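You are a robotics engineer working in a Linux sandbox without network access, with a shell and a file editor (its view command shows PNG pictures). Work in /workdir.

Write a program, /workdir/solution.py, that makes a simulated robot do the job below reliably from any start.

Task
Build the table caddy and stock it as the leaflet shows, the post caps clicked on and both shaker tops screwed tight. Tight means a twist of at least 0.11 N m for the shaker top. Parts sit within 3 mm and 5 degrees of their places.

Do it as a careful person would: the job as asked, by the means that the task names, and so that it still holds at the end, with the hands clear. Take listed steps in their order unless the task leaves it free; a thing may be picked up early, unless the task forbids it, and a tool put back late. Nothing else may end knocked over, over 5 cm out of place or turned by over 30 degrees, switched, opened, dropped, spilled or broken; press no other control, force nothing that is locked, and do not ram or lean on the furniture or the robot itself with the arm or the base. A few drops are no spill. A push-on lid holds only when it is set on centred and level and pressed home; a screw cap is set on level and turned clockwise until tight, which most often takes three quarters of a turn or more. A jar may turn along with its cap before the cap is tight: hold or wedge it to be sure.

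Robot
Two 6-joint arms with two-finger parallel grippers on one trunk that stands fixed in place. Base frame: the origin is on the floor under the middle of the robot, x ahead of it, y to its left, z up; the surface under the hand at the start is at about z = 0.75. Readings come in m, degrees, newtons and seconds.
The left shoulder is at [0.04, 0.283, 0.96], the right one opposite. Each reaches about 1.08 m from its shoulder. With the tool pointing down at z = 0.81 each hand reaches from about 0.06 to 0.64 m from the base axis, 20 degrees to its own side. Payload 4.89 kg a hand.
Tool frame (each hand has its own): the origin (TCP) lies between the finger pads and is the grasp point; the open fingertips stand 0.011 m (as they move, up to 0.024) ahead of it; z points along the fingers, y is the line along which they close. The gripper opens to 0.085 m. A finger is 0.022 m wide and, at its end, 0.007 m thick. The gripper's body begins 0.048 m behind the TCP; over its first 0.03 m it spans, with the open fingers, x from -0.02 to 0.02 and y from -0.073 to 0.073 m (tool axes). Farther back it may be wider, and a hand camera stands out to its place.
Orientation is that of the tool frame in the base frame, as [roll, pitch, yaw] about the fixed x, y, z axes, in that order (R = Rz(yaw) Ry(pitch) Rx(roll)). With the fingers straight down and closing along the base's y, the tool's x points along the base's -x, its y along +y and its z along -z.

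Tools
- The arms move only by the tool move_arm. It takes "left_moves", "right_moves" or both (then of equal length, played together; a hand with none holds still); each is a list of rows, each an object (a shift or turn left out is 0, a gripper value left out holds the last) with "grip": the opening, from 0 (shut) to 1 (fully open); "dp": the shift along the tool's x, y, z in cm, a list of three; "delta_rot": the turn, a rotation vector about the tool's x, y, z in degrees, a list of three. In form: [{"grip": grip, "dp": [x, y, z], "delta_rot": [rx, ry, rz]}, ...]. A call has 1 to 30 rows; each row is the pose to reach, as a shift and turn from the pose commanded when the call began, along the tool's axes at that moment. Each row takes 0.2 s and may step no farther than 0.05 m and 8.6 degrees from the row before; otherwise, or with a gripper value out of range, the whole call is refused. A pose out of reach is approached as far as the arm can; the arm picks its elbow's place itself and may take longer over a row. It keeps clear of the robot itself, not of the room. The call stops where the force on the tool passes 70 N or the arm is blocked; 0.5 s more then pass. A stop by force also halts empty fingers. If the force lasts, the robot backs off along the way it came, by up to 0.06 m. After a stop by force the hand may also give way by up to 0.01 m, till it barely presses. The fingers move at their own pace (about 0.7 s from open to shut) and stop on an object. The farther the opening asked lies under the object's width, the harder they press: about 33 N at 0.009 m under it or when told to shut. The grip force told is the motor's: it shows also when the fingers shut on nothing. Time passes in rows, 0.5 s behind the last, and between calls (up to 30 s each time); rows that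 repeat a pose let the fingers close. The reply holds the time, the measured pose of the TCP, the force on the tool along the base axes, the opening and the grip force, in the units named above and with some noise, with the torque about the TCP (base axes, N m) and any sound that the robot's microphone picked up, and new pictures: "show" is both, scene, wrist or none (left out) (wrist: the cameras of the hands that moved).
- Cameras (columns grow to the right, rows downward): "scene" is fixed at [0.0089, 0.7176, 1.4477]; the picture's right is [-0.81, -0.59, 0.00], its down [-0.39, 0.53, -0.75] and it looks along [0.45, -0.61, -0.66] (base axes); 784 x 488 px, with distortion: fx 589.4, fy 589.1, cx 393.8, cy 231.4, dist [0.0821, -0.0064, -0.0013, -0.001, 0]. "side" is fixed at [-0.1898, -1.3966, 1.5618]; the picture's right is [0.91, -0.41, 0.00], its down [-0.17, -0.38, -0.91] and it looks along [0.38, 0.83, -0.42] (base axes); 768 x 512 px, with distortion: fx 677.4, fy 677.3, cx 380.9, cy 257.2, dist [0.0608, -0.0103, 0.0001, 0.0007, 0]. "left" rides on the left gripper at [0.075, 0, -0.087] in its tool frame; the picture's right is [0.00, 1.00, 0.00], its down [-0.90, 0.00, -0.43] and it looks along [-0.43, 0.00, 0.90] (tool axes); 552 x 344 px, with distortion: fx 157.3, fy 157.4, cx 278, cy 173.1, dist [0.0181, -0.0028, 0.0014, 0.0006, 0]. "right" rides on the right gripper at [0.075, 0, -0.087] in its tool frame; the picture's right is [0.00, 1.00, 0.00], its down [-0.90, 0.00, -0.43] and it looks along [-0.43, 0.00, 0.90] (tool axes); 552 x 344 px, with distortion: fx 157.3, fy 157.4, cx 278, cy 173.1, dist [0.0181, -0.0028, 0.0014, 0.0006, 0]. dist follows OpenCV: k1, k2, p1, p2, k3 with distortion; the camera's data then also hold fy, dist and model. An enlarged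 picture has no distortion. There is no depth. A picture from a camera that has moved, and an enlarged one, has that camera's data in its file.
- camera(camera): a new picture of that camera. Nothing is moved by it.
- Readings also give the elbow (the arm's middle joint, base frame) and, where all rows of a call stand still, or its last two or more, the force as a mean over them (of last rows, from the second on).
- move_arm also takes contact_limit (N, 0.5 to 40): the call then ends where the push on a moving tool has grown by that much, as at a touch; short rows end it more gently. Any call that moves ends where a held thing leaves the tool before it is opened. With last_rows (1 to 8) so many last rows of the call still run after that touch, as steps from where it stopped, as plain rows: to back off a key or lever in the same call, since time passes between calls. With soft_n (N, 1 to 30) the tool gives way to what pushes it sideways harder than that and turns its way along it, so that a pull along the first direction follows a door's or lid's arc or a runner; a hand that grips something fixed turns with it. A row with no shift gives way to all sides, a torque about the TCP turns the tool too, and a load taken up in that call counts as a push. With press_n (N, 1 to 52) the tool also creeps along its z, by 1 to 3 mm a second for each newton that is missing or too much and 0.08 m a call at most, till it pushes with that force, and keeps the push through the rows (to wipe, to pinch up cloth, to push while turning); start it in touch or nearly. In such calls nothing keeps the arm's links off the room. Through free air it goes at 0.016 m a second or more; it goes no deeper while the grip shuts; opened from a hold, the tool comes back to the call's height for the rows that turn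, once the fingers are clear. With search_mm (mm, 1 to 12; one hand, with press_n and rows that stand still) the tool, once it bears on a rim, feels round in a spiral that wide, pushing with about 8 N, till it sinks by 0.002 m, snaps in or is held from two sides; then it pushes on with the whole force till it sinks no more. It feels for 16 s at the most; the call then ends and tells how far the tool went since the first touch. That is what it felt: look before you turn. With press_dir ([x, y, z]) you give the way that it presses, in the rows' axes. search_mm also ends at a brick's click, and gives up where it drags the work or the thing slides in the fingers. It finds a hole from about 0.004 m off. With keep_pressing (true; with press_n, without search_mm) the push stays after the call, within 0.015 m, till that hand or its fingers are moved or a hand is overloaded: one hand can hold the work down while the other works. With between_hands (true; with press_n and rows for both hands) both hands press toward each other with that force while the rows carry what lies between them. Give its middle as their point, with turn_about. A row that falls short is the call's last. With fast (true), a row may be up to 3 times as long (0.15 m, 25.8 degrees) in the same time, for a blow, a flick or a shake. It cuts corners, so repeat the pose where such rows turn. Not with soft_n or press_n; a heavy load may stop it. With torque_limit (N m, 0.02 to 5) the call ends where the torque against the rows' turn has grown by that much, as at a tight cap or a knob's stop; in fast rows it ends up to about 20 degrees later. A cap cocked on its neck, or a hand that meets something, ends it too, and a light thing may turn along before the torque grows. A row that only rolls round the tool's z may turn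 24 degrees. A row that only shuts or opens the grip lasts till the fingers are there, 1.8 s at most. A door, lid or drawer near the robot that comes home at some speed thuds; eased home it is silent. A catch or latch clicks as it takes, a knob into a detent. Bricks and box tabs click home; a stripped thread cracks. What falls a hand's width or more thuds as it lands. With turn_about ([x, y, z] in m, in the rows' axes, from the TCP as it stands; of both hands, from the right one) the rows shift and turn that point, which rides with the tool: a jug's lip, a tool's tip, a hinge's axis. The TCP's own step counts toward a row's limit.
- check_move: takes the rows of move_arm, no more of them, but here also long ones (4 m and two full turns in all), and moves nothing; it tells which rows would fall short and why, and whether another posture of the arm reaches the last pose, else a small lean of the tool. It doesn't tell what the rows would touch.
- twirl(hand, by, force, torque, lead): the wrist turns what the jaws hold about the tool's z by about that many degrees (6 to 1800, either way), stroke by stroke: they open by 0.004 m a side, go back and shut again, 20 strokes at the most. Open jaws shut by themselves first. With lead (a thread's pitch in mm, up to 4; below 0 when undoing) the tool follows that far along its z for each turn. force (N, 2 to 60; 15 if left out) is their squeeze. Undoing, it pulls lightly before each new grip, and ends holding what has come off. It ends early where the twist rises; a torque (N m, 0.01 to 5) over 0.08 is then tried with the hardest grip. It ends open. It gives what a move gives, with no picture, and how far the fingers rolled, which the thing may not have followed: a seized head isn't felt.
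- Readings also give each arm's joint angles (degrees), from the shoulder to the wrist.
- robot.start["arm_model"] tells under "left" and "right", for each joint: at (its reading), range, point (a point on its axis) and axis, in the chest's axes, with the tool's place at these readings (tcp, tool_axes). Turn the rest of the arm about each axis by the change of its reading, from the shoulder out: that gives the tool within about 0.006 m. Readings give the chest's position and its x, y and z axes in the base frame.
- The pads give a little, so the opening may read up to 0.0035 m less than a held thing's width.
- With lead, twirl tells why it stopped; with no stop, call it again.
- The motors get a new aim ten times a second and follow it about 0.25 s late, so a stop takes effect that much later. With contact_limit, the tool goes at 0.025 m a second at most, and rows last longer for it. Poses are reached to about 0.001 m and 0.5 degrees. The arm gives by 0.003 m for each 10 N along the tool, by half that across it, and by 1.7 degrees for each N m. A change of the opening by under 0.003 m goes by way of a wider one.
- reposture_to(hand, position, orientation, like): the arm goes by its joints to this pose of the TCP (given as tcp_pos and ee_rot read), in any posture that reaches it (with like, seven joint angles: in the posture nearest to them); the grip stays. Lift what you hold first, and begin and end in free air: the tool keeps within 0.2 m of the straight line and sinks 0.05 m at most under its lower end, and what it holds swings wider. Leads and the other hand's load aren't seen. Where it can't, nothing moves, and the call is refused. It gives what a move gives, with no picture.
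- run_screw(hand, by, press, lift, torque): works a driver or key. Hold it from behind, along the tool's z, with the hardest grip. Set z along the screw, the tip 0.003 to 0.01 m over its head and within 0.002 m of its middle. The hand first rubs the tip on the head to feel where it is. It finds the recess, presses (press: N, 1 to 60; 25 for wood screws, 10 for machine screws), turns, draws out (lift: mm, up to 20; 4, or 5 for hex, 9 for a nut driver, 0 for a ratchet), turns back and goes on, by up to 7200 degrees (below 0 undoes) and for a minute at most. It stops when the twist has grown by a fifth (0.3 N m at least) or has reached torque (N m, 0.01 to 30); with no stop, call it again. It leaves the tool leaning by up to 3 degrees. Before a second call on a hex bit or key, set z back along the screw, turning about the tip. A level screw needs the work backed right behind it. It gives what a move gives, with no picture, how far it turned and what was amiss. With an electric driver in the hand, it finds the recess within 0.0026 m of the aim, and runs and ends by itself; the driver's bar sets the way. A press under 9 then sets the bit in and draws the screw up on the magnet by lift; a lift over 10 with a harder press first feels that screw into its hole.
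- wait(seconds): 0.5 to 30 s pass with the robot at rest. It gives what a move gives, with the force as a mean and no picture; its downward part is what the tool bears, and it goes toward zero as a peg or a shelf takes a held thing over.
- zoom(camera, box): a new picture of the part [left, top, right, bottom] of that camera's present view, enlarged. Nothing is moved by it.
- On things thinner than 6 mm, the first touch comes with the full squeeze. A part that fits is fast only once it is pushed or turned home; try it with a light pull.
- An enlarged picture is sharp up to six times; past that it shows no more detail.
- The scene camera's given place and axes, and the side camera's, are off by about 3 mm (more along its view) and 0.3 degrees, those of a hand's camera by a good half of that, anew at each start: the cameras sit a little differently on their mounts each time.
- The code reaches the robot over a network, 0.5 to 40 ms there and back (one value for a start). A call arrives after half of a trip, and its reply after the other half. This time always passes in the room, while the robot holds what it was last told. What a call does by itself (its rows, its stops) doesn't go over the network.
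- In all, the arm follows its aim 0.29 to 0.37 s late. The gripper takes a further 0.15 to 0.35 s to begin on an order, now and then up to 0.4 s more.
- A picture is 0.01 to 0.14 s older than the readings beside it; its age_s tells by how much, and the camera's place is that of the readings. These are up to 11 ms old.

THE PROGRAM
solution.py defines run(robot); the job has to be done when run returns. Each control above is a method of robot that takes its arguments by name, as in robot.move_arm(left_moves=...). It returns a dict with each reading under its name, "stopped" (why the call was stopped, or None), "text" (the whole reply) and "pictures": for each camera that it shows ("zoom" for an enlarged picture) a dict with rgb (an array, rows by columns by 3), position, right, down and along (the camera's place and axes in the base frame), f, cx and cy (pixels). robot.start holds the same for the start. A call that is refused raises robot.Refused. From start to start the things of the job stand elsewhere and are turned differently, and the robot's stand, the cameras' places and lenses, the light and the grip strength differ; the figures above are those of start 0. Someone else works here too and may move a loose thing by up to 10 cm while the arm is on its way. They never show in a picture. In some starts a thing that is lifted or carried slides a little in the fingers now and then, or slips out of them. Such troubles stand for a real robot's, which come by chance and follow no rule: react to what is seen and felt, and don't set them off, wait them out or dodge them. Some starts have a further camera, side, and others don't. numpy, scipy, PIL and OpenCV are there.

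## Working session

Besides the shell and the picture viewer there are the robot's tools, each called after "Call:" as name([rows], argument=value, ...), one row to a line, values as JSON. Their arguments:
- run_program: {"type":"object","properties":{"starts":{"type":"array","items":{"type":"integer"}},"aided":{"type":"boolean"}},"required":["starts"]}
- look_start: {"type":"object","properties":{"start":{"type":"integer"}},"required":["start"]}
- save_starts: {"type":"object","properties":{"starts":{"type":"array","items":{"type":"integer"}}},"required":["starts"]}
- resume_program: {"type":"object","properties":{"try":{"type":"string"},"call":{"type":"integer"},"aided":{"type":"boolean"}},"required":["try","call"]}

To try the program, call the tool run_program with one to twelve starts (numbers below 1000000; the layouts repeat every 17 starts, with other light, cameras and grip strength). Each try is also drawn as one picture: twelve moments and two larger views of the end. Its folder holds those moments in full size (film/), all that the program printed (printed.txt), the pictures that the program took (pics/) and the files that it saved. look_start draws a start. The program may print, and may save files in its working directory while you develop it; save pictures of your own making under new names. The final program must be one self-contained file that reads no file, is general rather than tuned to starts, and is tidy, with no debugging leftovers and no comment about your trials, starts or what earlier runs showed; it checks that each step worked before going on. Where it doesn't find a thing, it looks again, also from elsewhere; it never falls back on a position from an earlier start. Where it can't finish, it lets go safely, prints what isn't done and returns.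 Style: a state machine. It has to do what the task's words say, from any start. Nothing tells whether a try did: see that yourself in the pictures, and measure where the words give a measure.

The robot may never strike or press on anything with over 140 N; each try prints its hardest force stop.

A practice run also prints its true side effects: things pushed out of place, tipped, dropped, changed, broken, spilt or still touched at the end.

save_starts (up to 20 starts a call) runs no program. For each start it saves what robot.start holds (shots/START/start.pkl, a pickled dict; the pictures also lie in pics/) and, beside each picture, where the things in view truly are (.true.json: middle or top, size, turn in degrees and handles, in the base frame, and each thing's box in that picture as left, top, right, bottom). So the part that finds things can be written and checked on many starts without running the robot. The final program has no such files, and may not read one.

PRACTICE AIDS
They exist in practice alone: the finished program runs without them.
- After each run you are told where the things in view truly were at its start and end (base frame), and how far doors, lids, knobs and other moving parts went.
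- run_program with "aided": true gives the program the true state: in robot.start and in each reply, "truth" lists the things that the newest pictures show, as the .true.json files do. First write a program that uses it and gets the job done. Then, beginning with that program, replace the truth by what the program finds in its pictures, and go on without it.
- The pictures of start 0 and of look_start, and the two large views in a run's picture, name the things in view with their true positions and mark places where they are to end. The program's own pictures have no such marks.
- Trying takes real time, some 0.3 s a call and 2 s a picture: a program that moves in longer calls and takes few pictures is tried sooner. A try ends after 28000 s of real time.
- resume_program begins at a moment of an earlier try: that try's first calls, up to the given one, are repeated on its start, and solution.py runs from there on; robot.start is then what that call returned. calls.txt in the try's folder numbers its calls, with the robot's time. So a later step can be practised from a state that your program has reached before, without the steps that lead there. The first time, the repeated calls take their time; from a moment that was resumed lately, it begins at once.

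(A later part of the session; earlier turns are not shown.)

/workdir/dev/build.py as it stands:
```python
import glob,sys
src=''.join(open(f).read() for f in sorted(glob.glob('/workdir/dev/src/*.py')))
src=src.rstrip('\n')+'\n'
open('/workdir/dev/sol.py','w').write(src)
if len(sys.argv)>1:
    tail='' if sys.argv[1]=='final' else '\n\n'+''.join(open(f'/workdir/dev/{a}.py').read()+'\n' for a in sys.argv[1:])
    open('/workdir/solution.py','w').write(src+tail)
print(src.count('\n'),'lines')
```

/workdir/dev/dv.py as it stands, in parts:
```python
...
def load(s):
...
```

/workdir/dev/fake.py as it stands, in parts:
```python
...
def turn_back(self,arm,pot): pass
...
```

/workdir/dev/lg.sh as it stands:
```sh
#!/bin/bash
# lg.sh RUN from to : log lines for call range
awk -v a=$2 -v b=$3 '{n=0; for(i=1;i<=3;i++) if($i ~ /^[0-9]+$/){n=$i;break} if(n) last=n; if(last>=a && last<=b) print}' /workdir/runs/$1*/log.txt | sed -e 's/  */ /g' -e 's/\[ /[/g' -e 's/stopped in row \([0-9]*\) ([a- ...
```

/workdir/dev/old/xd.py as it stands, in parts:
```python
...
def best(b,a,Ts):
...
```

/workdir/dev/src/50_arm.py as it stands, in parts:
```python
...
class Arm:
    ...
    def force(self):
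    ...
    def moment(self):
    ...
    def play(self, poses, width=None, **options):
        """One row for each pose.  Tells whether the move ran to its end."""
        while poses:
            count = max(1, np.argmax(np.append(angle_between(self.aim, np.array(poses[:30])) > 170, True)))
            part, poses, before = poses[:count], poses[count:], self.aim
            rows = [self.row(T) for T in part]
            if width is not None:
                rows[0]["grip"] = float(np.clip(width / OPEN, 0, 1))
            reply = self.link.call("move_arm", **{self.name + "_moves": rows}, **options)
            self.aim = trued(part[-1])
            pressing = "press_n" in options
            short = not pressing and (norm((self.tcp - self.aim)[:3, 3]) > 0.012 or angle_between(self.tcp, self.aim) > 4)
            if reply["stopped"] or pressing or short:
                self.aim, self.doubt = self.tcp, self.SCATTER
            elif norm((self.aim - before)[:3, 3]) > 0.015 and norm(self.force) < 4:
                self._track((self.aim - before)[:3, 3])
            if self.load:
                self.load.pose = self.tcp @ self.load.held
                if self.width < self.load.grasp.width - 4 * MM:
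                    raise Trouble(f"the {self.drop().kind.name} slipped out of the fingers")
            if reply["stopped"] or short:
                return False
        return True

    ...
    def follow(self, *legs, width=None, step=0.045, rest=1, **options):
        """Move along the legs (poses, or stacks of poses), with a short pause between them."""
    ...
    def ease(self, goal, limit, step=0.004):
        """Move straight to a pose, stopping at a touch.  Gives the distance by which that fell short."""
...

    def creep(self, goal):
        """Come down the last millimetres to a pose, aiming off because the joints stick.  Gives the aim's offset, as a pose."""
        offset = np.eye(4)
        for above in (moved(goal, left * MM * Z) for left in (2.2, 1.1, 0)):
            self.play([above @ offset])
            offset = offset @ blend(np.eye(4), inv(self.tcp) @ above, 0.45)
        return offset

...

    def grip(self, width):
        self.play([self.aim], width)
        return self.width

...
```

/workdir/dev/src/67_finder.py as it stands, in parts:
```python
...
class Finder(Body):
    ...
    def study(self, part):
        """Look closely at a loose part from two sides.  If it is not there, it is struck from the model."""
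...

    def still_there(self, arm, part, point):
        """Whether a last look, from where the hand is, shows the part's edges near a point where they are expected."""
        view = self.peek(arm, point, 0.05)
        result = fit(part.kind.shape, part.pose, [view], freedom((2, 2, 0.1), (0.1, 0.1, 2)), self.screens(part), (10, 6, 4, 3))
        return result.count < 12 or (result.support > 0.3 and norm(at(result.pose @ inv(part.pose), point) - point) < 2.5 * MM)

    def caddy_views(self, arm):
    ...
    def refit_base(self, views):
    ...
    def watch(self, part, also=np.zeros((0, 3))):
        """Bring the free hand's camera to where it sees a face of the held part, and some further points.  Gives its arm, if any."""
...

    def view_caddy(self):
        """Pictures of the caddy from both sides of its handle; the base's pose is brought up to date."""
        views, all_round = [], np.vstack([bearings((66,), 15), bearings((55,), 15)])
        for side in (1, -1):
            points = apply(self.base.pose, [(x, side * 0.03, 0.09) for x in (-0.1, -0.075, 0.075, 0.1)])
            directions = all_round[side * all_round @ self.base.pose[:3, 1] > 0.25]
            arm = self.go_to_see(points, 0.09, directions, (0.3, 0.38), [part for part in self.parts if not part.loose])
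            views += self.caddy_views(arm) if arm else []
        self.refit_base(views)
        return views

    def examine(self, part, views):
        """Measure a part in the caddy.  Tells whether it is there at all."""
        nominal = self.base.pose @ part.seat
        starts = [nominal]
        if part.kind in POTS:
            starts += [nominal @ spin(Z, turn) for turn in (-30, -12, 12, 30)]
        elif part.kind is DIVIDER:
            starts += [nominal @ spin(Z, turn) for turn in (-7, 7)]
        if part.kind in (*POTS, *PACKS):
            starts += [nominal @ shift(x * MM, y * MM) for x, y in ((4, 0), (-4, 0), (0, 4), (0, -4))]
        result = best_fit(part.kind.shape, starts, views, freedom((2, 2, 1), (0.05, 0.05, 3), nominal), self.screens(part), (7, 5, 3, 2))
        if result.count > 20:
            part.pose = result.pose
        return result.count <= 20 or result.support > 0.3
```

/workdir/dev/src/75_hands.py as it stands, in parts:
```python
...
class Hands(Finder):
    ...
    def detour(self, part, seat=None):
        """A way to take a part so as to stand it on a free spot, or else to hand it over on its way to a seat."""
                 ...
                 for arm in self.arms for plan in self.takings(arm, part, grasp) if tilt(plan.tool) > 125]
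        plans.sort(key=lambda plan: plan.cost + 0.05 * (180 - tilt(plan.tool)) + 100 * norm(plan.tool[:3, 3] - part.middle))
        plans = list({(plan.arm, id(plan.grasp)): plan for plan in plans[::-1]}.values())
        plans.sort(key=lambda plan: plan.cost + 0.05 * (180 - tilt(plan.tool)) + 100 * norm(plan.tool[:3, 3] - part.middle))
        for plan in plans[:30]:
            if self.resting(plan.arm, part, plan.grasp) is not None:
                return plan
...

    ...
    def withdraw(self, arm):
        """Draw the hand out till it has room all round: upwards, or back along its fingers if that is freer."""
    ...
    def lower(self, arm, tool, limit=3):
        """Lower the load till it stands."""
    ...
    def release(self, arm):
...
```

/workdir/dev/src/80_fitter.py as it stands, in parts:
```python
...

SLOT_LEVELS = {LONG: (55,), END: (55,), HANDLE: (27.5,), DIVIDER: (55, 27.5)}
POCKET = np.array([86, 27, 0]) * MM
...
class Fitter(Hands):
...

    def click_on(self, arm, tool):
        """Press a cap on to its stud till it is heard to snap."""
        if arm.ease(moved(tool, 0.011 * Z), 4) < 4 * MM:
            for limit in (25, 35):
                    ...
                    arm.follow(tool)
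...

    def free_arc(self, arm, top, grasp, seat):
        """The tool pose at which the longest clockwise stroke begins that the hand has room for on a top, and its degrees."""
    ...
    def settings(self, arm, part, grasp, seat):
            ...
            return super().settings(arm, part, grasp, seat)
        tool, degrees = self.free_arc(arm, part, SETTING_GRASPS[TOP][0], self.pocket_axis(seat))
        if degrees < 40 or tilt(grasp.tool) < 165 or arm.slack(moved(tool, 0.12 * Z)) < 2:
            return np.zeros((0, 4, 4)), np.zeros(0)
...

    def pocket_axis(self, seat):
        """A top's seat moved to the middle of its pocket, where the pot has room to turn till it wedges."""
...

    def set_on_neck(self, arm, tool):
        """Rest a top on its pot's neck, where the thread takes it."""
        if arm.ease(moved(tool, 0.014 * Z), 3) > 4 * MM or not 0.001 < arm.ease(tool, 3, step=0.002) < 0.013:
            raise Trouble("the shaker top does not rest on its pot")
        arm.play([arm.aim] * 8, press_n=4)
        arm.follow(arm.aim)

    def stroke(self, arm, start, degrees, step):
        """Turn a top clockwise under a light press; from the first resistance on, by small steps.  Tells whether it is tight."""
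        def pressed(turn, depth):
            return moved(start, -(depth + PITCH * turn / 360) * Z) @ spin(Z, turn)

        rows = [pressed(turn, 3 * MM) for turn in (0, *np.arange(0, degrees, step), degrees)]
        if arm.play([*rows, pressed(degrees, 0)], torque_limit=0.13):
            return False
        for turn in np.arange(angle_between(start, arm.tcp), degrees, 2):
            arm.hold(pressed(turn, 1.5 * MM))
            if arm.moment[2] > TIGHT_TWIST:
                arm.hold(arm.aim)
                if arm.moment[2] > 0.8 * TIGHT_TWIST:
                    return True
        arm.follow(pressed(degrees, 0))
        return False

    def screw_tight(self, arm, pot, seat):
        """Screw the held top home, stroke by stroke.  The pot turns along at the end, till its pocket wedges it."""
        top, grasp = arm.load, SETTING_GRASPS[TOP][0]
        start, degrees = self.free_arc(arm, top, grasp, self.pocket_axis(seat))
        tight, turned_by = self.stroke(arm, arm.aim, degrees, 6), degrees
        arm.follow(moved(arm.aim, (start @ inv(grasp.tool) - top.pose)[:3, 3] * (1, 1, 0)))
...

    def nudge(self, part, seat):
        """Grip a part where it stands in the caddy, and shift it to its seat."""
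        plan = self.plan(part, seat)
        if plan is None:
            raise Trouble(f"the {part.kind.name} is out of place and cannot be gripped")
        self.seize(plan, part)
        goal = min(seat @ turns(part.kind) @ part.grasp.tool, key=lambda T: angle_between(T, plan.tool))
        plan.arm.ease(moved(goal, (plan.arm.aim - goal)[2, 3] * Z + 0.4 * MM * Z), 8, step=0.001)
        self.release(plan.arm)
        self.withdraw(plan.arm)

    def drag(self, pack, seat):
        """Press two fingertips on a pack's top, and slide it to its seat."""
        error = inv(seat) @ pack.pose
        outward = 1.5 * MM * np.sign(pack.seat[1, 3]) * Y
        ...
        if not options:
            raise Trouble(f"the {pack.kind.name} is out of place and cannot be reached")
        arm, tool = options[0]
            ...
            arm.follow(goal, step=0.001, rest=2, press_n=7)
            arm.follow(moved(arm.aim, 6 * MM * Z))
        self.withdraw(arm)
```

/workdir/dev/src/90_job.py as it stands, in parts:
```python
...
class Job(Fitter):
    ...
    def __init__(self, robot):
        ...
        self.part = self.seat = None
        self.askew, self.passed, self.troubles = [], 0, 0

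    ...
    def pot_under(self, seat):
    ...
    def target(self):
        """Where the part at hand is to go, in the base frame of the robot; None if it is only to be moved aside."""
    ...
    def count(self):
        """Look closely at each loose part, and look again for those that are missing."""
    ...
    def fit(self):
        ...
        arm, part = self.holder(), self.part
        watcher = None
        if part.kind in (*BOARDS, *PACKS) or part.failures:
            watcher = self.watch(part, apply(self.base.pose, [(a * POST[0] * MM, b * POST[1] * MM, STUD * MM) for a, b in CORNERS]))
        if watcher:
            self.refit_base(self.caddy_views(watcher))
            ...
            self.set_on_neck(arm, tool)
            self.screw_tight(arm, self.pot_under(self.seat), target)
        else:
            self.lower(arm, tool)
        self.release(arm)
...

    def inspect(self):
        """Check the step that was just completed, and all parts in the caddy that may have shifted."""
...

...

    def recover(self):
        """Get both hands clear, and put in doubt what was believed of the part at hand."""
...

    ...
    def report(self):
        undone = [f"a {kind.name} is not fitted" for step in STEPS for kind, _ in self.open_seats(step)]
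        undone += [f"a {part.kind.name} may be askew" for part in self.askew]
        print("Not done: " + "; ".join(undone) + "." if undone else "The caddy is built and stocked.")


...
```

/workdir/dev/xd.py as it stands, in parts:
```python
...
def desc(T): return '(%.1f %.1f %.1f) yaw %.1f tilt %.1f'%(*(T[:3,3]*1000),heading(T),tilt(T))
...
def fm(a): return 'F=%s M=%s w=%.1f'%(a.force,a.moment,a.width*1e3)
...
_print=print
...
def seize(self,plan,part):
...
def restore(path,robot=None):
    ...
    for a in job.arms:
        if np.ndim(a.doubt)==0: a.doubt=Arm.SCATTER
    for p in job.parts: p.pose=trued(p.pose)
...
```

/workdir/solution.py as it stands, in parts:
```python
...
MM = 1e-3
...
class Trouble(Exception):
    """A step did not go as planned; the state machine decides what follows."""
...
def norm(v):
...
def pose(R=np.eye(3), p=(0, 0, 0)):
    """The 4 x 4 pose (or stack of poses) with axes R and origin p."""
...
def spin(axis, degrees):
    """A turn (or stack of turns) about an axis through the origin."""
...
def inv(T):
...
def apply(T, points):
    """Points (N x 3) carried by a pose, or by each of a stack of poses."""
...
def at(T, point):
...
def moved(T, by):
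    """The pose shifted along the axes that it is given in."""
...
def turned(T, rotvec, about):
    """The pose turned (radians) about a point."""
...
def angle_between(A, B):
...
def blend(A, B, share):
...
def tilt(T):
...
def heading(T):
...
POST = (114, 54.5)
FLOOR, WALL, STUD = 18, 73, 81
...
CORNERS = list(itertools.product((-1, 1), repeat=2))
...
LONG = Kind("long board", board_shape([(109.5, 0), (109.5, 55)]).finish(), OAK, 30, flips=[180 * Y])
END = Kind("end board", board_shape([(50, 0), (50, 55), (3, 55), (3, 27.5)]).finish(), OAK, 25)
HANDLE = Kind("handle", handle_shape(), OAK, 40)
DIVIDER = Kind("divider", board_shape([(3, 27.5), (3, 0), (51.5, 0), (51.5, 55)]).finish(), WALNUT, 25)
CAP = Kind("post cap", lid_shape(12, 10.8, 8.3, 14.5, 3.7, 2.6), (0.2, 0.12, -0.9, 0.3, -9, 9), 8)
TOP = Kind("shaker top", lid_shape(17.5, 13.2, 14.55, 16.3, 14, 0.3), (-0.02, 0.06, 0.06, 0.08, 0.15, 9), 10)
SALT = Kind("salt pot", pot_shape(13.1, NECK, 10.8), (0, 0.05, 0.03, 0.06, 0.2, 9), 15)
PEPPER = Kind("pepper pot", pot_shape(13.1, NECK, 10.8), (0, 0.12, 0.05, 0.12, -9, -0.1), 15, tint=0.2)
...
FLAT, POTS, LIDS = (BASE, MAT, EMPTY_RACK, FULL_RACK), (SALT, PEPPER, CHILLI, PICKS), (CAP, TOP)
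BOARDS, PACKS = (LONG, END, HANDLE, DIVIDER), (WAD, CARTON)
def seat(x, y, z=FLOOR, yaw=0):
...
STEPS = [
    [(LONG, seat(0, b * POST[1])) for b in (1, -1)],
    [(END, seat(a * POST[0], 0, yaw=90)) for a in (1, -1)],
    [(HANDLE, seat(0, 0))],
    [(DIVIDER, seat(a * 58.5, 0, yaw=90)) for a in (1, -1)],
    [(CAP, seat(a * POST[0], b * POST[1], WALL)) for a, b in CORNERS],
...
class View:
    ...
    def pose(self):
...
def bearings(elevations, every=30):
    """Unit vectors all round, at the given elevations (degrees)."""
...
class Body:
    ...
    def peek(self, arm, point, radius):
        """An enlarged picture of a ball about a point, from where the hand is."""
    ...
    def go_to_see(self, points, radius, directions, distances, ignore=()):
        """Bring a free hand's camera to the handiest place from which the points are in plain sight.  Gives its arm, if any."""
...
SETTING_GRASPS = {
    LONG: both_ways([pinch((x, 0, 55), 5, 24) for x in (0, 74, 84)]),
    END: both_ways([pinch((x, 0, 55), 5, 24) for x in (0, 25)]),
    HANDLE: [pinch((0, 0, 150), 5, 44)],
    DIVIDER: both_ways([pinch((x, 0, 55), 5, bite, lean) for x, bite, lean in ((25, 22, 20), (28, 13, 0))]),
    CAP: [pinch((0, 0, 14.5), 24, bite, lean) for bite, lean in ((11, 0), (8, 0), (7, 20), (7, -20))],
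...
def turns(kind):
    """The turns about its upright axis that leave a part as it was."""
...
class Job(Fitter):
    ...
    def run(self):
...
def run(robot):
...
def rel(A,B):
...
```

```bash
cd /workdir; python3 - <<'E'
import re
def sub(f,a,b):
    s=open('dev/src/'+f).read(); assert s.count(a)==1,(f,a,s.count(a)); open('dev/src/'+f,'w').write(s.replace(a,b))
def cut(f,a,b,new):
    s=open('dev/src/'+f).read(); i=s.index(a); j=s.index(b,i) if b else len(s); open('dev/src/'+f,'w').write(s[:i]+new+s[j:])
cut('50_arm.py','    def creep(','    def grip(','''    def inch(self, T, rows=3):
        """A small step, with a steady reading at its end.  The joints stick, so the next step makes up for part of the miss."""
        self.play([T] * rows)
        self.aim, self.doubt = blend(self.aim, self.tcp, 0.45), self.SCATTER

    def sink_to(self, goal):
        """Come down to a pose slowly and exactly.  Tells whether the way was free."""
        if self.ease(moved(goal, 3.3 * MM * Z), 4):
            return False
        for above, rows in ((2.2, 1), (1.1, 1), (0, 3)):
            self.inch(moved(goal, above * MM * Z), rows)
        return True

''')
cut('80_fitter.py','SLOT_LEVELS','    def click_on','''# For each board: the heights over its seat (mm) at which it enters a slot, and by how many degrees it is tipped there.
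ENTRIES = {LONG: [(55, 1.2)], END: [(55, 1.2)], HANDLE: [(27.5, 1.2)], DIVIDER: [(55, 1.2), (27.5, 0)]}
TIGHT_TWIST = 0.16


class Fitter(Hands):
    """The joints of the caddy: slots, click caps and threads; and setting right what sits askew."""

    def strain(self, arm):
        """The upward push on a held board and its twist in its own plane, each as a share of what counts as catching."""
        return np.array([arm.force[2] / 2.5, arm.moment @ arm.load.pose[:3, 1] / 0.11])

    def thread(self, arm, tool, level, tip):
        """Lower a board into its slots, tipped so that its ends enter in turn; where it catches, feel round in a spiral.

        Gives the tool pose that fits."""
        board, lead = tool @ arm.load.held, arm.load.kind.shape.high[0] / MM * math.radians(tip)
        tipped = turned(tool, math.copysign(math.radians(tip), -arm.load.grasp.tool[0, 3]) * board[:3, 1], board[:3, 3])
        height = deepest = level + lead + 1
        if arm.sink_to(moved(tipped, height * MM * Z)):
            calm, catches, centre, aside = self.strain(arm), 0, 0 * X, 0 * X
            while catches < 14:
                height -= 1.1
                arm.inch(moved(tipped, aside + height * MM * Z))
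                push, twist = self.strain(arm) - calm
                if max(push, abs(twist)) > 1:
                    if height < deepest - 2:
                        deepest, catches, centre = height, 0, aside
                    height, catches = height + 3, catches + 1
                    aside = centre + at(spin(Z, 137.5 * catches), 0.4 * math.sqrt(catches) * MM * X)
                elif height < level - lead - 4:
                    arm.follow(moved(tool, aside + (height - lead) * MM * Z), rest=0)
                    return moved(tool, aside)
        raise Trouble(f"the {arm.load.kind.name} does not enter its slots")

    def slide_in(self, arm, tool):
        for level, tip in ENTRIES[arm.load.kind]:
            tool = self.thread(arm, tool, level, tip)
        self.lower(arm, tool, 6)

    def stand_in(self, arm, tool):
        """Stand a pot or a pack in its pocket."""
        if not arm.sink_to(moved(tool, 3 * MM * Z)):
            raise Trouble(f"the {arm.load.kind.name} does not enter its pocket")
        self.lower(arm, tool)

''')
sub('80_fitter.py','if arm.ease(moved(tool, 0.011 * Z), 4) < 4 * MM:','if arm.sink_to(moved(tool, 0.011 * Z)):')
sub('80_fitter.py','SETTING_GRASPS[TOP][0], self.pocket_axis(seat))\n        if degrees','SETTING_GRASPS[TOP][0], seat)\n        if degrees')
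cut('80_fitter.py','    def pocket_axis','    def nudge','''    def set_on_neck(self, arm, tool):
        """Rest a top on its pot's neck, where the thread takes it."""
        if not arm.sink_to(moved(tool, 0.014 * Z)) or not 0.001 < arm.ease(tool, 3, step=0.002) < 0.013:
            raise Trouble("the shaker top does not rest on its pot")

    def stroke(self, arm, start, degrees, depth, step):
        """Turn a top clockwise while bearing down on it, which keeps its pot from turning along.  Tells whether it is tight."""
        rows = [moved(start, -depth * Z) @ spin(Z, turn) for turn in (0, *np.arange(0, degrees, step), degrees)]
        if arm.play([*rows, start @ spin(Z, degrees)], torque_limit=TIGHT_TWIST):
            return False
        arm.play([arm.aim] * 3)
        return arm.moment[2] > 0.8 * TIGHT_TWIST

    def screw_tight(self, arm, seat):
        """Screw the held top home, stroke by stroke."""
        top, grasp = arm.load, SETTING_GRASPS[TOP][0]
        start, degrees = self.free_arc(arm, top, grasp, seat)
        tight, turned_by = self.stroke(arm, arm.aim, degrees, 3 * MM, 8), degrees
        while not tight:
            if turned_by > 1300:
                raise Trouble("the shaker top does not get tight")
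            back = np.linspace(angle_between(start, arm.aim), 0, 2 + int(degrees / 20))[1:]
            arm.play([arm.aim, *(start @ spin(Z, back)), start], grasp.width + 0.007)
            arm.grip(0)
            top.grasp = grasp
            tight = self.stroke(arm, start, degrees, 7 * MM, 8 if turned_by + degrees < 600 else 3)
            turned_by += degrees

''')
cut('80_fitter.py','    def nudge','    def drag','''    def nudge(self, part, seat):
        """Grip a part where it stands in the caddy, and shift it to its seat.  Tells whether the hand could get at it."""
        if plan := self.plan(part, seat):
            self.seize(plan, part)
            goal = min(seat @ turns(part.kind) @ part.grasp.tool, key=lambda T: angle_between(T, plan.tool))
            goal = moved(goal, (plan.arm.aim - goal)[2, 3] * Z + 0.4 * MM * Z)
            if not plan.arm.ease(goal, 8, step=0.001):
                plan.arm.inch(goal, 1)
                plan.arm.inch(goal, 1)
            self.release(plan.arm)
            self.withdraw(plan.arm)
        return bool(plan)

''')
sub('80_fitter.py','''"""Press two fingertips on a pack's top, and slide it to its seat."""''','''"""Press two fingertips on a pack's top, and slide it to its seat.  Tells whether the hand could get at it."""''')
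sub('80_fitter.py','''            raise Trouble(f"the {pack.kind.name} is out of place and cannot be reached")''','''            return False''')
sub('80_fitter.py','''6 * MM * Z))
        self.withdraw(arm)''','''6 * MM * Z))
        self.withdraw(arm)
        return True''')
sub('75_hands.py','''        plans.sort(key=lambda plan: plan.cost + 0.05 * (180 - tilt(plan.tool)) + 100 * norm(plan.tool[:3, 3] - part.middle))
        plans = list({(plan.arm, id(plan.grasp)): plan for plan in plans[::-1]}.values())
        plans.sort(key=lambda plan: plan.cost + 0.05 * (180 - tilt(plan.tool)) + 100 * norm(plan.tool[:3, 3] - part.middle))
''','''        best = {}
        for plan in sorted(plans, key=lambda plan: plan.cost + 0.05 * (180 - tilt(plan.tool)) + 100 * norm(plan.tool[:3, 3] - part.middle)):
            best.setdefault((plan.arm, id(plan.grasp)), plan)
        plans = list(best.values())
''')
sub('67_finder.py','def still_there(self, arm, part, point):','def still_there(self, arm, part, point, radius=0.05):')
sub('67_finder.py','view = self.peek(arm, point, 0.05)','view = self.peek(arm, point, radius)')
cut('67_finder.py','    def view_caddy','    def examine','''    def view_caddy(self, parts):
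        """Pictures of the caddy and close ones of some parts in it, from both sides of its handle.  The base is measured afresh."""
        views, close, all_round = [], [], np.vstack([bearings((66,), 15), bearings((55,), 15)])
        for side in (1, -1):
            points = apply(self.base.pose, [(x, side * 0.03, 0.09) for x in (-0.1, -0.075, 0.075, 0.1)])
            directions = all_round[side * all_round @ self.base.pose[:3, 1] > 0.25]
            if arm := self.go_to_see(points, 0.09, directions, (0.3, 0.38), [part for part in self.parts if not part.loose]):
                views += self.caddy_views(arm)
                close += [self.peek(arm, part.middle + 0.02 * Z, part.kind.shape.reach) for part in parts]
        self.refit_base(views)
        return close or views

''')
cut('90_job.py','        watcher = None\n','        if watcher:','''        watcher = None
        if part.kind in (*BOARDS, *PACKS) or part.failures or not self.still_there(arm, self.base, self.target()[:3, 3], 0.1):
            watcher = self.watch(part, apply(self.base.pose, [(a * POST[0] * MM, b * POST[1] * MM, STUD * MM) for a, b in CORNERS]))
''')
sub('90_job.py','''self.screw_tight(arm, self.pot_under(self.seat), target)
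        else:
            self.lower(arm, tool)''','''self.screw_tight(arm, target)
        else:
            self.stand_in(arm, tool)''')
cut('90_job.py','    def inspect','    def recover','''    def askew(self, part, millimetres=2, degrees=3):
        """Whether a part that has play in the caddy is off its seat by more than so much."""
        error = inv(self.base.pose @ part.seat) @ part.pose
        shifted = part.kind in (*POTS, *PACKS) and norm(error[:2, 3]) > millimetres * MM
        return shifted or (part.kind in (DIVIDER, *POTS, *PACKS) and abs(heading(error)) > degrees)

    def inspect(self):
        """Look at what the last step has fitted.  Lids were checked by sound and twist; here it is what they may have shifted."""
        kinds = [kind for kind, _ in STEPS[self.passed]]
        kinds = {CAP: [DIVIDER], TOP: [SALT, PEPPER]}.get(kinds[0], kinds)
        parts = [part for part in self.parts if part.seat is not None and part.kind in kinds]
        views = self.view_caddy([part for part in parts if part.kind not in BOARDS])
        for part in parts:
            if not self.examine(part, views) and not self.found_seated(part):
                raise Trouble(f"the {part.kind.name} is not on its seat")
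        self.strays = [part for part in parts if self.askew(part) and part.failures < 3]
        if self.strays:
            return self.adjust
        self.passed += 1
        return self.choose

    def adjust(self):
        """Set right the parts that the inspection found askew."""
        for part in self.strays:
            part.failures += 1
            if not (self.drag if part.kind in PACKS else self.nudge)(part, self.base.pose @ part.seat):
                part.failures = 3
        return self.inspect

''')
sub('90_job.py','self.askew, self.passed','self.strays, self.passed')
sub('90_job.py','for part in self.askew]','for part in self.parts if part.seat is not None and self.askew(part, 3, 5)]')
open('dev/src/67_finder.py','a').write('''
    def found_seated(self, part):
        """Whether a close look shows a part in its place in the caddy after all; if not, it counts as loose again."""
        seat, part.seat, part.sure = part.seat, None, False
        if self.study(part) and norm((part.pose - self.base.pose @ seat)[:3, 3]) < 0.009 and tilt(part.pose) < 5:
            part.seat = seat
            part.pose = min(part.pose @ turns(part.kind), key=lambda T: angle_between(T, self.base.pose @ seat))
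        return part.seat is not None
''')
E
cat > dev/x18.py <<'E'
def stroke(self,arm,start,degrees,depth,step):
    if step>3: return _stroke(self,arm,start,degrees,depth,step)
    P=lambda t: moved(start,-depth*Z)@spin(Z,t)
    arm.play([P(0)]*2)
    for t in np.arange(3,degrees+1,3):
        arm.play([P(t)]*3)
        if arm.moment[2]>.05: _print('  t',t,desc(arm.tcp),fm(arm))
        if arm.moment[2]>.18:
            arm.play([P(t)]*5); _print(' held',fm(arm)); arm.play([start@spin(Z,t)]*3); _print(' unpressed',fm(arm)); return True
    arm.play([start@spin(Z,degrees)]); _print('stroke end',fm(arm)); return False
_stroke=Fitter.stroke
def first(self,arm,seat):
    Fitter.stroke=stroke if not hasattr(self,'once') else _stroke; self.once=1; return _st(self,arm,seat)
_st=Fitter.screw_tight; Fitter.screw_tight=first
E
sed -i "s/if np.ndim(a.doubt)==0: a.doubt=Arm.SCATTER/if np.ndim(a.doubt)==0: a.doubt=Arm.SCATTER\n    job.__dict__.pop('askew',None)/" dev/xd.py; python3 dev/build.py xd x18; python3 -c "import ast;ast.parse(open('solution.py').read())"; cat dev/resume.txt; cat dev/fake.py | head -80
```

```text
2052 lines
034:668:choose
import sys,pickle,time,types,traceback; sys.path.insert(0,'/workdir/dev')
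import numpy as np
from off import offline
m=offline(); globals().update({k:v for k,v in m.__dict__.items() if not k.startswith('__') and k!='print'})
VERB=len(sys.argv)>2
m.log=(lambda *a:print(*a) if a[0]!='   ' and a[0]!=' >' else None) if VERB else (lambda *a:None)
import dv
class Fake:
    def __init__(s):
        s.start=pickle.load(open('/workdir/shots/0/start.pkl','rb')); s.r={k:v for k,v in s.start.items() if k not in('pictures',)}; s.job=None; s.zooms=0; s.on={}
    def move_arm(s,left_moves=None,right_moves=None,**o):
        n='left' if left_moves else 'right'; rows=left_moves or right_moves; a=getattr(s.job,n); T0=a.tcp; prev=T0
        assert len(rows)<=30
        for r in rows:
            T=T0@pose(rotation(np.radians(r['delta_rot'])),np.array(r['dp'])/100)
            assert norm((T-prev)[:3,3])<=.05 and angle_between(T,prev)<8.6,(rel(prev,T)); prev=T
            if a.slack(T)<-.5: print('   SLACK',n,a.slack(T),desc(T))
            if 'grip' in r: s.r[n+'_gripper_width']=r['grip']*.085 or s.on.get(n,0)
        s.r[n+'_tcp_pos']=T[:3,3]; s.r[n+'_ee_rot']=Rotation.from_matrix(T[:3,:3]).as_euler('xyz',degrees=True)
        s.r['clock']+=.5+.2*len(rows); return {**s.r,'stopped':None,'text':'heard: snap' if o.get('contact_limit',0)>20 else ''}
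def zoom(self,arm,box): self.link.robot.zooms+=1; return types.SimpleNamespace(eye=at(arm.tcp,CAMERA[:3,3]))
m.Body.zoom=zoom
m.fit=lambda sh,T,*a,**k:Fit(T,.8,99,0); m.best_fit=lambda sh,T,*a,**k:Fit(T[0],.8,99,0); m.identify=m.fit; m.colouring=lambda *a:1; m.breed=lambda k,P,*a,**kw:(1,P[0])
_s=m.Hands.seize
def seize(self,plan,part):
    self.link.robot.on[plan.arm.name]=plan.grasp.width; S.append('%s:%s%.0f'%(part.kind.name.split()[-2:][0][:4],plan.arm.name[0],plan.cost)); _s(self,plan,part)
m.Hands.seize=seize
m.Fitter.set_on_neck=lambda self,arm,tool:arm.follow(moved(tool,5*MM*Z))
_st=m.Fitter.stroke
def stroke(self,arm,start,deg,step):
    _st(self,arm,start,deg,step); self.k=getattr(self,'k',0)+1
    if self.k%2==0: S.append('arc%.0f'%deg)
    return self.k%2==0
m.Fitter.stroke=stroke
def turn_back(self,arm,pot): pass
m.Fitter.turn_back=turn_back
_g=m.Body.go_to_see
def gts(self,*a):
    r=_g(self,*a)
    if r is None: S.append('NOVIEW-'+sys._getframe(1).f_code.co_name)
    return r
m.Body.go_to_see=gts
for L in eval(sys.argv[1]):
    S=[]; t0=time.time(); R=Fake(); job=R.job=m.Job(R); P,H=pickle.load(open(f'/workdir/tmp/world{L}.pkl','rb')); H=np.nan_to_num(H)
    truth=pickle.load(open([d for s,d in dv.DATA.items() if s%17==L][0]+'/truth.pkl','rb'))
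    parts=[Part(getattr(m,n),T) for n,T in P]; job.base.pose=min(parts[0].pose,parts[0].pose@spin(Z,180),key=lambda T:angle_between(T,spin(Z,-90))); job.base.sure=True
    for nn,T,ok in dv.truth_poses(truth):
        if nn in('salt','pepper','picks','chilli'):
            k=getattr(m,nn.upper()); p=[p for p in parts if p.kind is k]
            if not p: parts.append(Part(k,T)); p=parts[-1:]
            if norm(p[0].middle-at(T,k.shape.middle))>.01: p[0].pose=T
    for p in parts[1:]:
        if p.kind is TOP and tilt(p.pose)>90: p.pose=turned(p.pose,np.pi*p.pose[:3,0],p.middle)
        if p.kind in KIT and tilt(p.pose)<8 or p.kind is CARTON: p.pose=level(p.kind.shape,p.pose)
    job.parts+=parts[1:]; job.world.note_relief(H); job.survey=lambda:job.count
    def seek(kind,near=None): raise SystemError('seek '+kind.name)
    job.seek=seek
    try: job.run()
    except Exception: traceback.print_exc(limit=-3)
    print(L,' '.join(S),'| %.0fs sim, %d zooms, %.0f cpu'%(R.r['clock'],R.zooms,time.time()-t0),flush=True)
```

```bash
cd /workdir; python3 - <<'E'
s=open('dev/fake.py').read()
s=s.replace("def stroke(self,arm,start,deg,step):\n    _st(self,arm,start,deg,step)","def stroke(self,arm,start,deg,*a):\n    _st(self,arm,start,deg,*a)")
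s=s.replace("def turn_back(self,arm,pot): pass\nm.Fitter.turn_back=turn_back\n","")
s=s.replace("assert norm((T-prev)[:3,3])<=.05 and angle_between(T,prev)<8.6,(rel(prev,T)); prev=T","assert norm((T-prev)[:3,3])<=.05 and (angle_between(T,prev)<8.6 or (angle_between(T,prev)<24 and T[:3,2]@prev[:3,2]>.9999)),(rel(prev,T)); prev=T")
s=s.replace("    try: job.run()\n    except Exception","    import signal\n    def hang(*a): raise SystemError('hang')\n    signal.signal(signal.SIGALRM,hang); signal.alarm(240)\n    try: job.run()\n    except Exception").replace("limit=-3","limit=-8")
open('dev/fake.py','w').write(s)
E
cat dev/off.py; python3 dev/build.py >/dev/null; mkdir -p tmp/fake; (for L in 0 4 5 9 10 11 12 13 14 15 16; do timeout 300 python3 dev/fake.py "[$L]" v > tmp/fake/$L.txt 2>&1; done) > /dev/null 2>&1 &
sleep 45; tail -5 tmp/fake/0.txt; grep -c "x18\|_stroke" solution.py
```

```text
import sys; sys.path.insert(0,'/workdir/dev')
def offline(*tails):
    src=open('/workdir/dev/sol.py').read()+''.join(open(f'/workdir/dev/{a}.py').read()+'\n' for a in ('xd',)+tails)
    import types; m=types.ModuleType('<run_path>'); sys.modules['<run_path>']=m; exec(compile(src,'sol','exec'),m.__dict__); m.G['quiet']=True; return m
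3
```

Call:
resume_program(try="034_start0", call=668, aided=true)

```text
start 0: the program crashed; ended at 1114 s after 18 calls; force stops 0; side effects: tc top0 is still touched; picture: runs/037_start0/film.png
truly, at the start (base frame, m): caddy base middle [0.48, 0.125, 0.791], turned -90.0 degrees; handle board middle [0.438, 0.48, 0.833], turned -5.0 degrees; long board middle [0.435, 0.44, 0.785], turned -5.0 degrees; end board middle [0.36, 0.359, 0.785], turned -5.0 degrees; cross divider middle [0.357, 0.316, 0.785], turned -5.0 degrees; long board middle [0.431, 0.397, 0.785], turned -5.0 degrees; end board middle [0.496, 0.349, 0.785], turned -5.0 degrees; cross divider middle [0.492, 0.306, 0.785], turned -5.0 degrees; salt pot middle [0.353, 0.069, 0.789], turned 111.0 degrees; pepper pot middle [0.343, 0.198, 0.789], turned 100.0 degrees; chilli pot middle [0.312, -0.217, 0.797], turned -173.0 degrees; toothpick pot middle [0.319, -0.377, 0.79], turned 61.0 degrees; sugar sachet carton middle [0.428, -0.081, 0.792], turned -16.0 degrees; cream napkin wad middle [0.525, -0.095, 0.81], turned -90.0 degrees; post cap middle [0.582, -0.079, 0.757], turned 101.0 degrees; post cap middle [0.427, -0.363, 0.757], turned -73.0 degrees
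truly, at the end (base frame, m): caddy base middle [0.481, 0.127, 0.791], turned -90.0 degrees; handle board middle [0.48, 0.127, 0.843], turned -90.0 degrees; long board middle [0.426, 0.127, 0.795], turned -90.0 degrees; end board middle [0.48, 0.013, 0.795], turned 0.0 degrees; cross divider middle [0.48, 0.069, 0.795], turned 0.0 degrees; long board middle [0.536, 0.127, 0.795], turned -90.0 degrees; end board middle [0.481, 0.241, 0.795], turned 0.0 degrees; cross divider middle [0.48, 0.186, 0.795], turned 0.0 degrees; salt pot middle [0.454, 0.211, 0.807], turned 177.0 degrees; pepper pot middle [0.455, 0.042, 0.807], turned 0.0 degrees; chilli pot middle [0.507, 0.212, 0.807], turned 179.0 degrees; toothpick pot middle [0.507, 0.043, 0.808], turned 90.0 degrees; sugar sachet carton middle [0.428, -0.081, 0.792], turned -16.0 degrees; cream napkin wad middle [0.525, -0.095, 0.81], turned -90.0 degrees; post cap middle [0.426, 0.241, 0.831], turned -169.0 degrees; post cap middle [0.535, 0.241, 0.831], turned 91.0 degrees
resume /workdir/runs/034_start0/ck/0668_choose_1077.6.pkl
Traceback (most recent call last):
  File "solution.py", line 2167, in run
    try: job.run()
         ~~~~~~~^^
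  File "solution.py", line 1862, in run
    state = state()
  File "solution.py", line 2144, in g
    return f(self)
  File "solution.py", line 1977, in fit
    self.screw_tight(arm, target)
    ~~~~~~~~~~~~~~~~^^^^^^^^^^^^^
  File "solution.py", line 2186, in first
    Fitter.stroke=stroke if not hasattr(self,'once') else _stroke; self.once=1; return _st(self,arm,seat)
                                                                                       ~~~^^^^^^^^^^^^^^^
  File "solution.py", line 1804, in screw_tight
    arm.play([arm.aim, *(start @ spin(Z, back)), start], grasp.width + 0.007)
    ~~~~~~~~^^^^^^^^^^^^^^^^^^^^^^^^^^^^^^^^^^^^^^^^^^^^^^^^^^^^^^^^^^^^^^^^^
  File "solution.py", line 2117, in play
    try: ok=_play(self,poses,width,**o); return ok
            ~~~~~^^^^^^^^^^^^^^^^^^^^^^
  File "solution.py", line 930, in play
    reply = self.link.call("move_arm", **{self.name + "_moves": rows}, **options)
  File "solution.py", line 2073, in call
    G['n']+=1; G['link']=self; r=_call(self,name,**k)
                                 ~~~~~^^^^^^^^^^^^^^^
  File "solution.py", line 999, in call
    reply = getattr(self.robot, name)(**arguments)
Refused: row 2 steps farther than a row can; nothing moved
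```

```bash
cd /workdir; python3 - <<'E'
def sub(f,a,b):
    s=open('dev/src/'+f).read(); assert s.count(a)==1,(f,a,s.count(a)); open('dev/src/'+f,'w').write(s.replace(a,b))
sub('80_fitter.py','''            back = np.linspace(angle_between(start, arm.aim), 0, 2 + int(degrees / 20))[1:]
            arm.play([arm.aim, *(start @ spin(Z, back)), start], grasp.width + 0.007)
''','''            back = np.linspace(0, -angle_between(start, arm.aim), 2 + int(degrees / 20))
            arm.play(list(arm.aim @ spin(Z, back)), grasp.width + 0.007)
            if norm((arm.aim - start)[:3, 3]) > 0.1 * MM:
                arm.follow(start)
''')
E
python3 dev/build.py xd x18; dev/lg.sh 037 676 700 170; tail -n 3 tmp/fake/*.txt | cut -c1-400
```

```text
2054 lines
 676 1100.5 r 22 True [455.4 212.6 948.5] err [1.2 0.7 0.8] [0.1 0.1 0. ] F=[-0.5 0.2 0. ] M=[-0.01 -0.01 0.02] w=33.9 
== 676 fit 1100s real 15 cpu 2 shaker top
 > 677 still_there BASE sup 0.76 n 85 d=(-0.1 0.5 -0.0) r=(-0.0 -0.0 0.1) (481.3 127.0 749.5) yaw -89.9 tilt 0.0 
 > 678 refit_load TOP sup 0.83 n 112 d=(-0.6 -0.2 0.1) r=(-0.4 -0.1 -0.0) (457.1 212.9 919.2) yaw -179.6 tilt 0.5 
 679 1101.8 r 2 True [454.6 211.9 947.5] err [1.1 0. -0.4] [0.1 -0.1 0. ] F=[0.2 -0.7 -0.6] M=[0.04 -0.01 0.01] w=33.9 
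 680 1105.9 r 17 contact=4 True [454.3 212.3 879.8] err [0.8 0.4 -1. ] [0.1 -0.1 0. ] F=[0.3 0.3 0.4] M=[-0.01 -0.02 -0.03] w=33.9 
 681 1106.8 r 1 True [454.2 212.3 879.7] err [0.7 0.4 -0. ] [0.1 -0.1 0. ] F=[-0.2 -0.2 -0.6] M=[-0.03 -0.05 -0.04] w=33.9 
 682 1107.7 r 1 True [453.5 211.9 878.4] err [-0. 0. -0.2] [0.1 -0.1 0. ] F=[0.6 -0.2 -0.6] M=[-0.03 0.02 0. ] w=33.9 
 683 1108.9 r 3 True [453.4 211.8 877.2] err [-0.1 -0.1 -0.3] [0.1 -0.1 0. ] F=[-0.5 0.4 -0.4] M=[0.01 -0.03 0.04] w=33.9 
 684 1110.9 r 7 contact=3 False [454.3 212.4 868. ] err [0.8 0.5 4.5] [0.1 -0.1 0. ] F=[0.3 0.9 0.9] M=[-0.02 0.01 -0.01] w=33.9 STOP7 touch
 685 1113.8 r 11 torque_=0.16 True [453.3 212.6 867.7] err [-1. 0.2 -0.3] [-0.1 0.2 -0.1] F=[1.4 -0.3 1.2] M=[-0.01 -0.06 -0.02] w=33.9 
 686 1113.8 r 6 w42 exc [453.3 212.6 867.7] err [-2.1 0.7 3.9] [-0.4 -0.1 -60.1] F=[1.4 -0.3 1.2] M=[-0.01 -0.06 -0.02] w=33.9 
END 1114s real 29 cpu 3 base (480.7 126.9 749.5) yaw -90.0 tilt 0.1
 final divider d=(-1.3 0.2 0.0) r=(-0.0 0.0 0.0)
 final divider d=(-0.7 0.7 0.0) r=(-0.0 -0.0 0.4)
 final end board d=(0.3 -0.6 -0.5) r=(-0.1 0.0 -0.1)
 final end board d=(-0.6 0.6 -0.2) r=(0.0 -0.0 -0.0)
 final long board d=(-0.5 -0.2 0.3) r=(0.2 0.0 -0.0)
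 final long board d=(0.2 0.2 0.4) r=(0.1 0.0 -0.0)
 final handle d=(0.1 -0.3 -0.2) r=(-0.2 -0.0 -0.3)
 final chilli pot d=(-1.3 0.8 0.5) r=(-0.0 -0.0 -0.3)
 final toothpick pot d=(-0.4 0.7 1.0) r=(-0.0 -0.0 0.1)
 final salt pot d=(-0.7 0.2 0.6) r=(-0.0 0.1 0.4)
 final pepper pot d=(0.6 -0.1 0.5) r=(-0.1 -0.1 1.1)
 final post cap d=(0.1 0.5 0.8) r=(0.0 0.0 0.3)
 final post cap d=(0.6 0.4 1.0) r=(-0.0 0.0 2.4)
 final post cap d=(0.1 0.2 1.2) r=(0.0 0.0 -8.4)
 final post cap d=(0.4 0.1 1.3) r=(-0.0 -0.0 -7.8)
==> tmp/fake/0.txt <==
== 437 stop 796s real 46 cpu 46 
The caddy is built and stocked.
0 long:l3 long:l4 end:l3 end:l3 hand:l3 divi:l3 divi:l3 post:r3 post:r3 post:r3 post:r3 salt:l4 chil:r4 pepp:l4 toot:l6 shak:r4 arc60 shak:l6 arc68 suga:r5 napk:r5 | 801s sim, 161 zooms, 46 cpu

==> tmp/fake/4.txt <==
== 448 stop 776s real 42 cpu 42 napkin wad
Not done: a napkin wad is not fitted.
4 long:l3 long:l4 end:l3 end:l3 hand:l3 divi:l3 divi:l3 post:r3 post:r3 post:r3 post:l3 salt:r4 chil:r4 pepp:r4 toot:r4 shak:r4 arc60 shak:r4 arc68 suga:l5 napk:r5 | 789s sim, 149 zooms, 42 cpu

==> tmp/fake/5.txt <==
```

Call:
resume_program(try="034_start0", call=668, aided=true)

```text
start 0: the program ran to its end; ended at 1676 s after 340 calls; force stops 1, the hardest at 88 N; side effects: tc pepper is still touched; tc top1 is still touched; picture: runs/038_start0/film.png
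truly, at the start (base frame, m): caddy base middle [0.48, 0.125, 0.791], turned -90.0 degrees; handle board middle [0.438, 0.48, 0.833], turned -5.0 degrees; long board middle [0.435, 0.44, 0.785], turned -5.0 degrees; end board middle [0.36, 0.359, 0.785], turned -5.0 degrees; cross divider middle [0.357, 0.316, 0.785], turned -5.0 degrees; long board middle [0.431, 0.397, 0.785], turned -5.0 degrees; end board middle [0.496, 0.349, 0.785], turned -5.0 degrees; cross divider middle [0.492, 0.306, 0.785], turned -5.0 degrees; salt pot middle [0.353, 0.069, 0.789], turned 111.0 degrees; pepper pot middle [0.343, 0.198, 0.789], turned 100.0 degrees; chilli pot middle [0.312, -0.217, 0.797], turned -173.0 degrees; toothpick pot middle [0.319, -0.377, 0.79], turned 61.0 degrees; sugar sachet carton middle [0.428, -0.081, 0.792], turned -16.0 degrees; cream napkin wad middle [0.525, -0.095, 0.81], turned -90.0 degrees; post cap middle [0.582, -0.079, 0.757], turned 101.0 degrees; post cap middle [0.427, -0.363, 0.757], turned -73.0 degrees
truly, at the end (base frame, m): caddy base middle [0.481, 0.127, 0.791], turned -90.0 degrees; handle board middle [0.482, 0.128, 0.843], turned -90.0 degrees; long board middle [0.426, 0.127, 0.795], turned -90.0 degrees; end board middle [0.482, 0.013, 0.795], turned 0.0 degrees; cross divider middle [0.482, 0.069, 0.795], turned -5.0 degrees; long board middle [0.536, 0.127, 0.795], turned -90.0 degrees; end board middle [0.482, 0.241, 0.795], turned 0.0 degrees; cross divider middle [0.482, 0.186, 0.795], turned 2.0 degrees; salt pot middle [0.455, 0.213, 0.807], turned 154.0 degrees; pepper pot middle [0.408, 0.03, 0.877], turned -61.0 degrees; chilli pot middle [0.509, 0.212, 0.807], turned 176.0 degrees; toothpick pot middle [0.511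, 0.042, 0.808], turned 94.0 degrees; sugar sachet carton middle [0.428, -0.081, 0.792], turned -16.0 degrees; cream napkin wad middle [0.525, -0.095, 0.81], turned -90.0 degrees; post cap middle [0.427, 0.241, 0.831], turned -169.0 degrees; post cap middle [0.536, 0.241, 0.831], turned 91.0 degrees
resume /workdir/runs/034_start0/ck/0668_choose_1077.6.pkl
  t 3.0 (455.5 212.0 864.0) yaw -3.0 tilt 179.6 F=[-2.  -2.3 14.1] M=[-0.09  0.09  0.06] w=33.6
stroke end F=[0.1 1.1 0.1] M=[ 0.05 -0.04  0.01] w=33.6
  t 15.0 (455.6 211.6 863.4) yaw -15.0 tilt 179.6 F=[-1.6 -1.6 12.4] M=[-0.1   0.11  0.06] w=33.5
stroke end F=[ 0.2 -0.1  0.3] M=[ 0.02 -0.03  0.02] w=33.5
  t 27.0 (455.6 212.6 863.8) yaw -27.1 tilt 179.6 F=[-0.7 -0.2 12.7] M=[-0.03 -0.04  0.06] w=33.4
  t 57.0 (455.7 212.8 863.6) yaw -56.9 tilt 179.6 F=[-0.6  2.2 11.5] M=[ 0.04 -0.05  0.09] w=33.4
stroke end F=[0.  0.1 0.2] M=[ 0.    0.05 -0.01] w=33.4
  t 3.0 (455.1 212.3 864.2) yaw -2.8 tilt 179.7 F=[-2.6 -1.6 14.1] M=[-0.02  0.06  0.06] w=33.5
  t 6.0 (455.0 212.3 864.2) yaw -5.8 tilt 179.4 F=[-0.8 -0.3 13.4] M=[-0.07  0.06  0.08] w=33.5
  t 9.0 (455.2 212.9 864.1) yaw -8.7 tilt 179.5 F=[-0.9  1.5 14. ] M=[0.05 0.04 0.12] w=33.5
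  t 12.0 (455.2 212.9 864.0) yaw -11.7 tilt 179.5 F=[-1.2  1.5 12.8] M=[0.05 0.13 0.08] w=33.5
  t 15.0 (455.3 212.8 863.9) yaw -14.6 tilt 179.6 F=[-0.4  1.3 13.2] M=[0.02 0.01 0.09] w=33.5
  t 18.0 (455.1 212.6 863.8) yaw -17.6 tilt 179.6 F=[-1.4  1.  13.5] M=[0.05 0.03 0.14] w=34.0
  t 21.0 (454.8 212.9 863.6) yaw -20.5 tilt 179.7 F=[-1.4  0.1 13.8] M=[0.   0.04 0.1 ] w=34.0
  t 24.0 (454.7 212.6 863.5) yaw -23.7 tilt 179.6 F=[-1.4  2.  13.2] M=[ 0.06 -0.05  0.14] w=34.0
  t 27.0 (454.7 212.3 863.5) yaw -26.7 tilt 179.6 F=[-3.1  2.6 13.5] M=[0.06 0.13 0.12] w=34.0
  t 30.0 (454.5 212.7 863.4) yaw -29.6 tilt 179.7 F=[-4.1 -0.8 13.8] M=[0.01 0.15 0.09] w=34.0
  t 33.0 (454.4 212.5 863.4) yaw -32.4 tilt 179.6 F=[-4.3  0.3 12.8] M=[-0.05  0.09  0.16] w=34.0
  t 36.0 (454.4 212.5 863.3) yaw -35.5 tilt 179.5 F=[-3.1 -0.7 12.2] M=[-0.05  0.09  0.23] w=34.0
 held F=[-2.4  0.2 12. ] M=[-0.07  0.05  0.13] w=34.0
 unpressed F=[-0.8  1.6  0.5] M=[0.09 0.03 0.1 ] w=34.0
866 Trouble: the shaker top does not get tight.
882 Trouble: the shaker top does not rest on its pot.
955 Trouble: the shaker top does not get tight.
967 Trouble: the shaker top does not rest on its pot.
979 Trouble: the shaker top does not rest on its pot.
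991 Trouble: the shaker top does not rest on its pot.
1003 Trouble: the shaker top does not rest on its pot.
1008 Trouble: the left arm was stopped on its way.
1008 Not done: a shaker top is not fitted; a sugar carton is not fitted; a napkin wad is not fitted.
```

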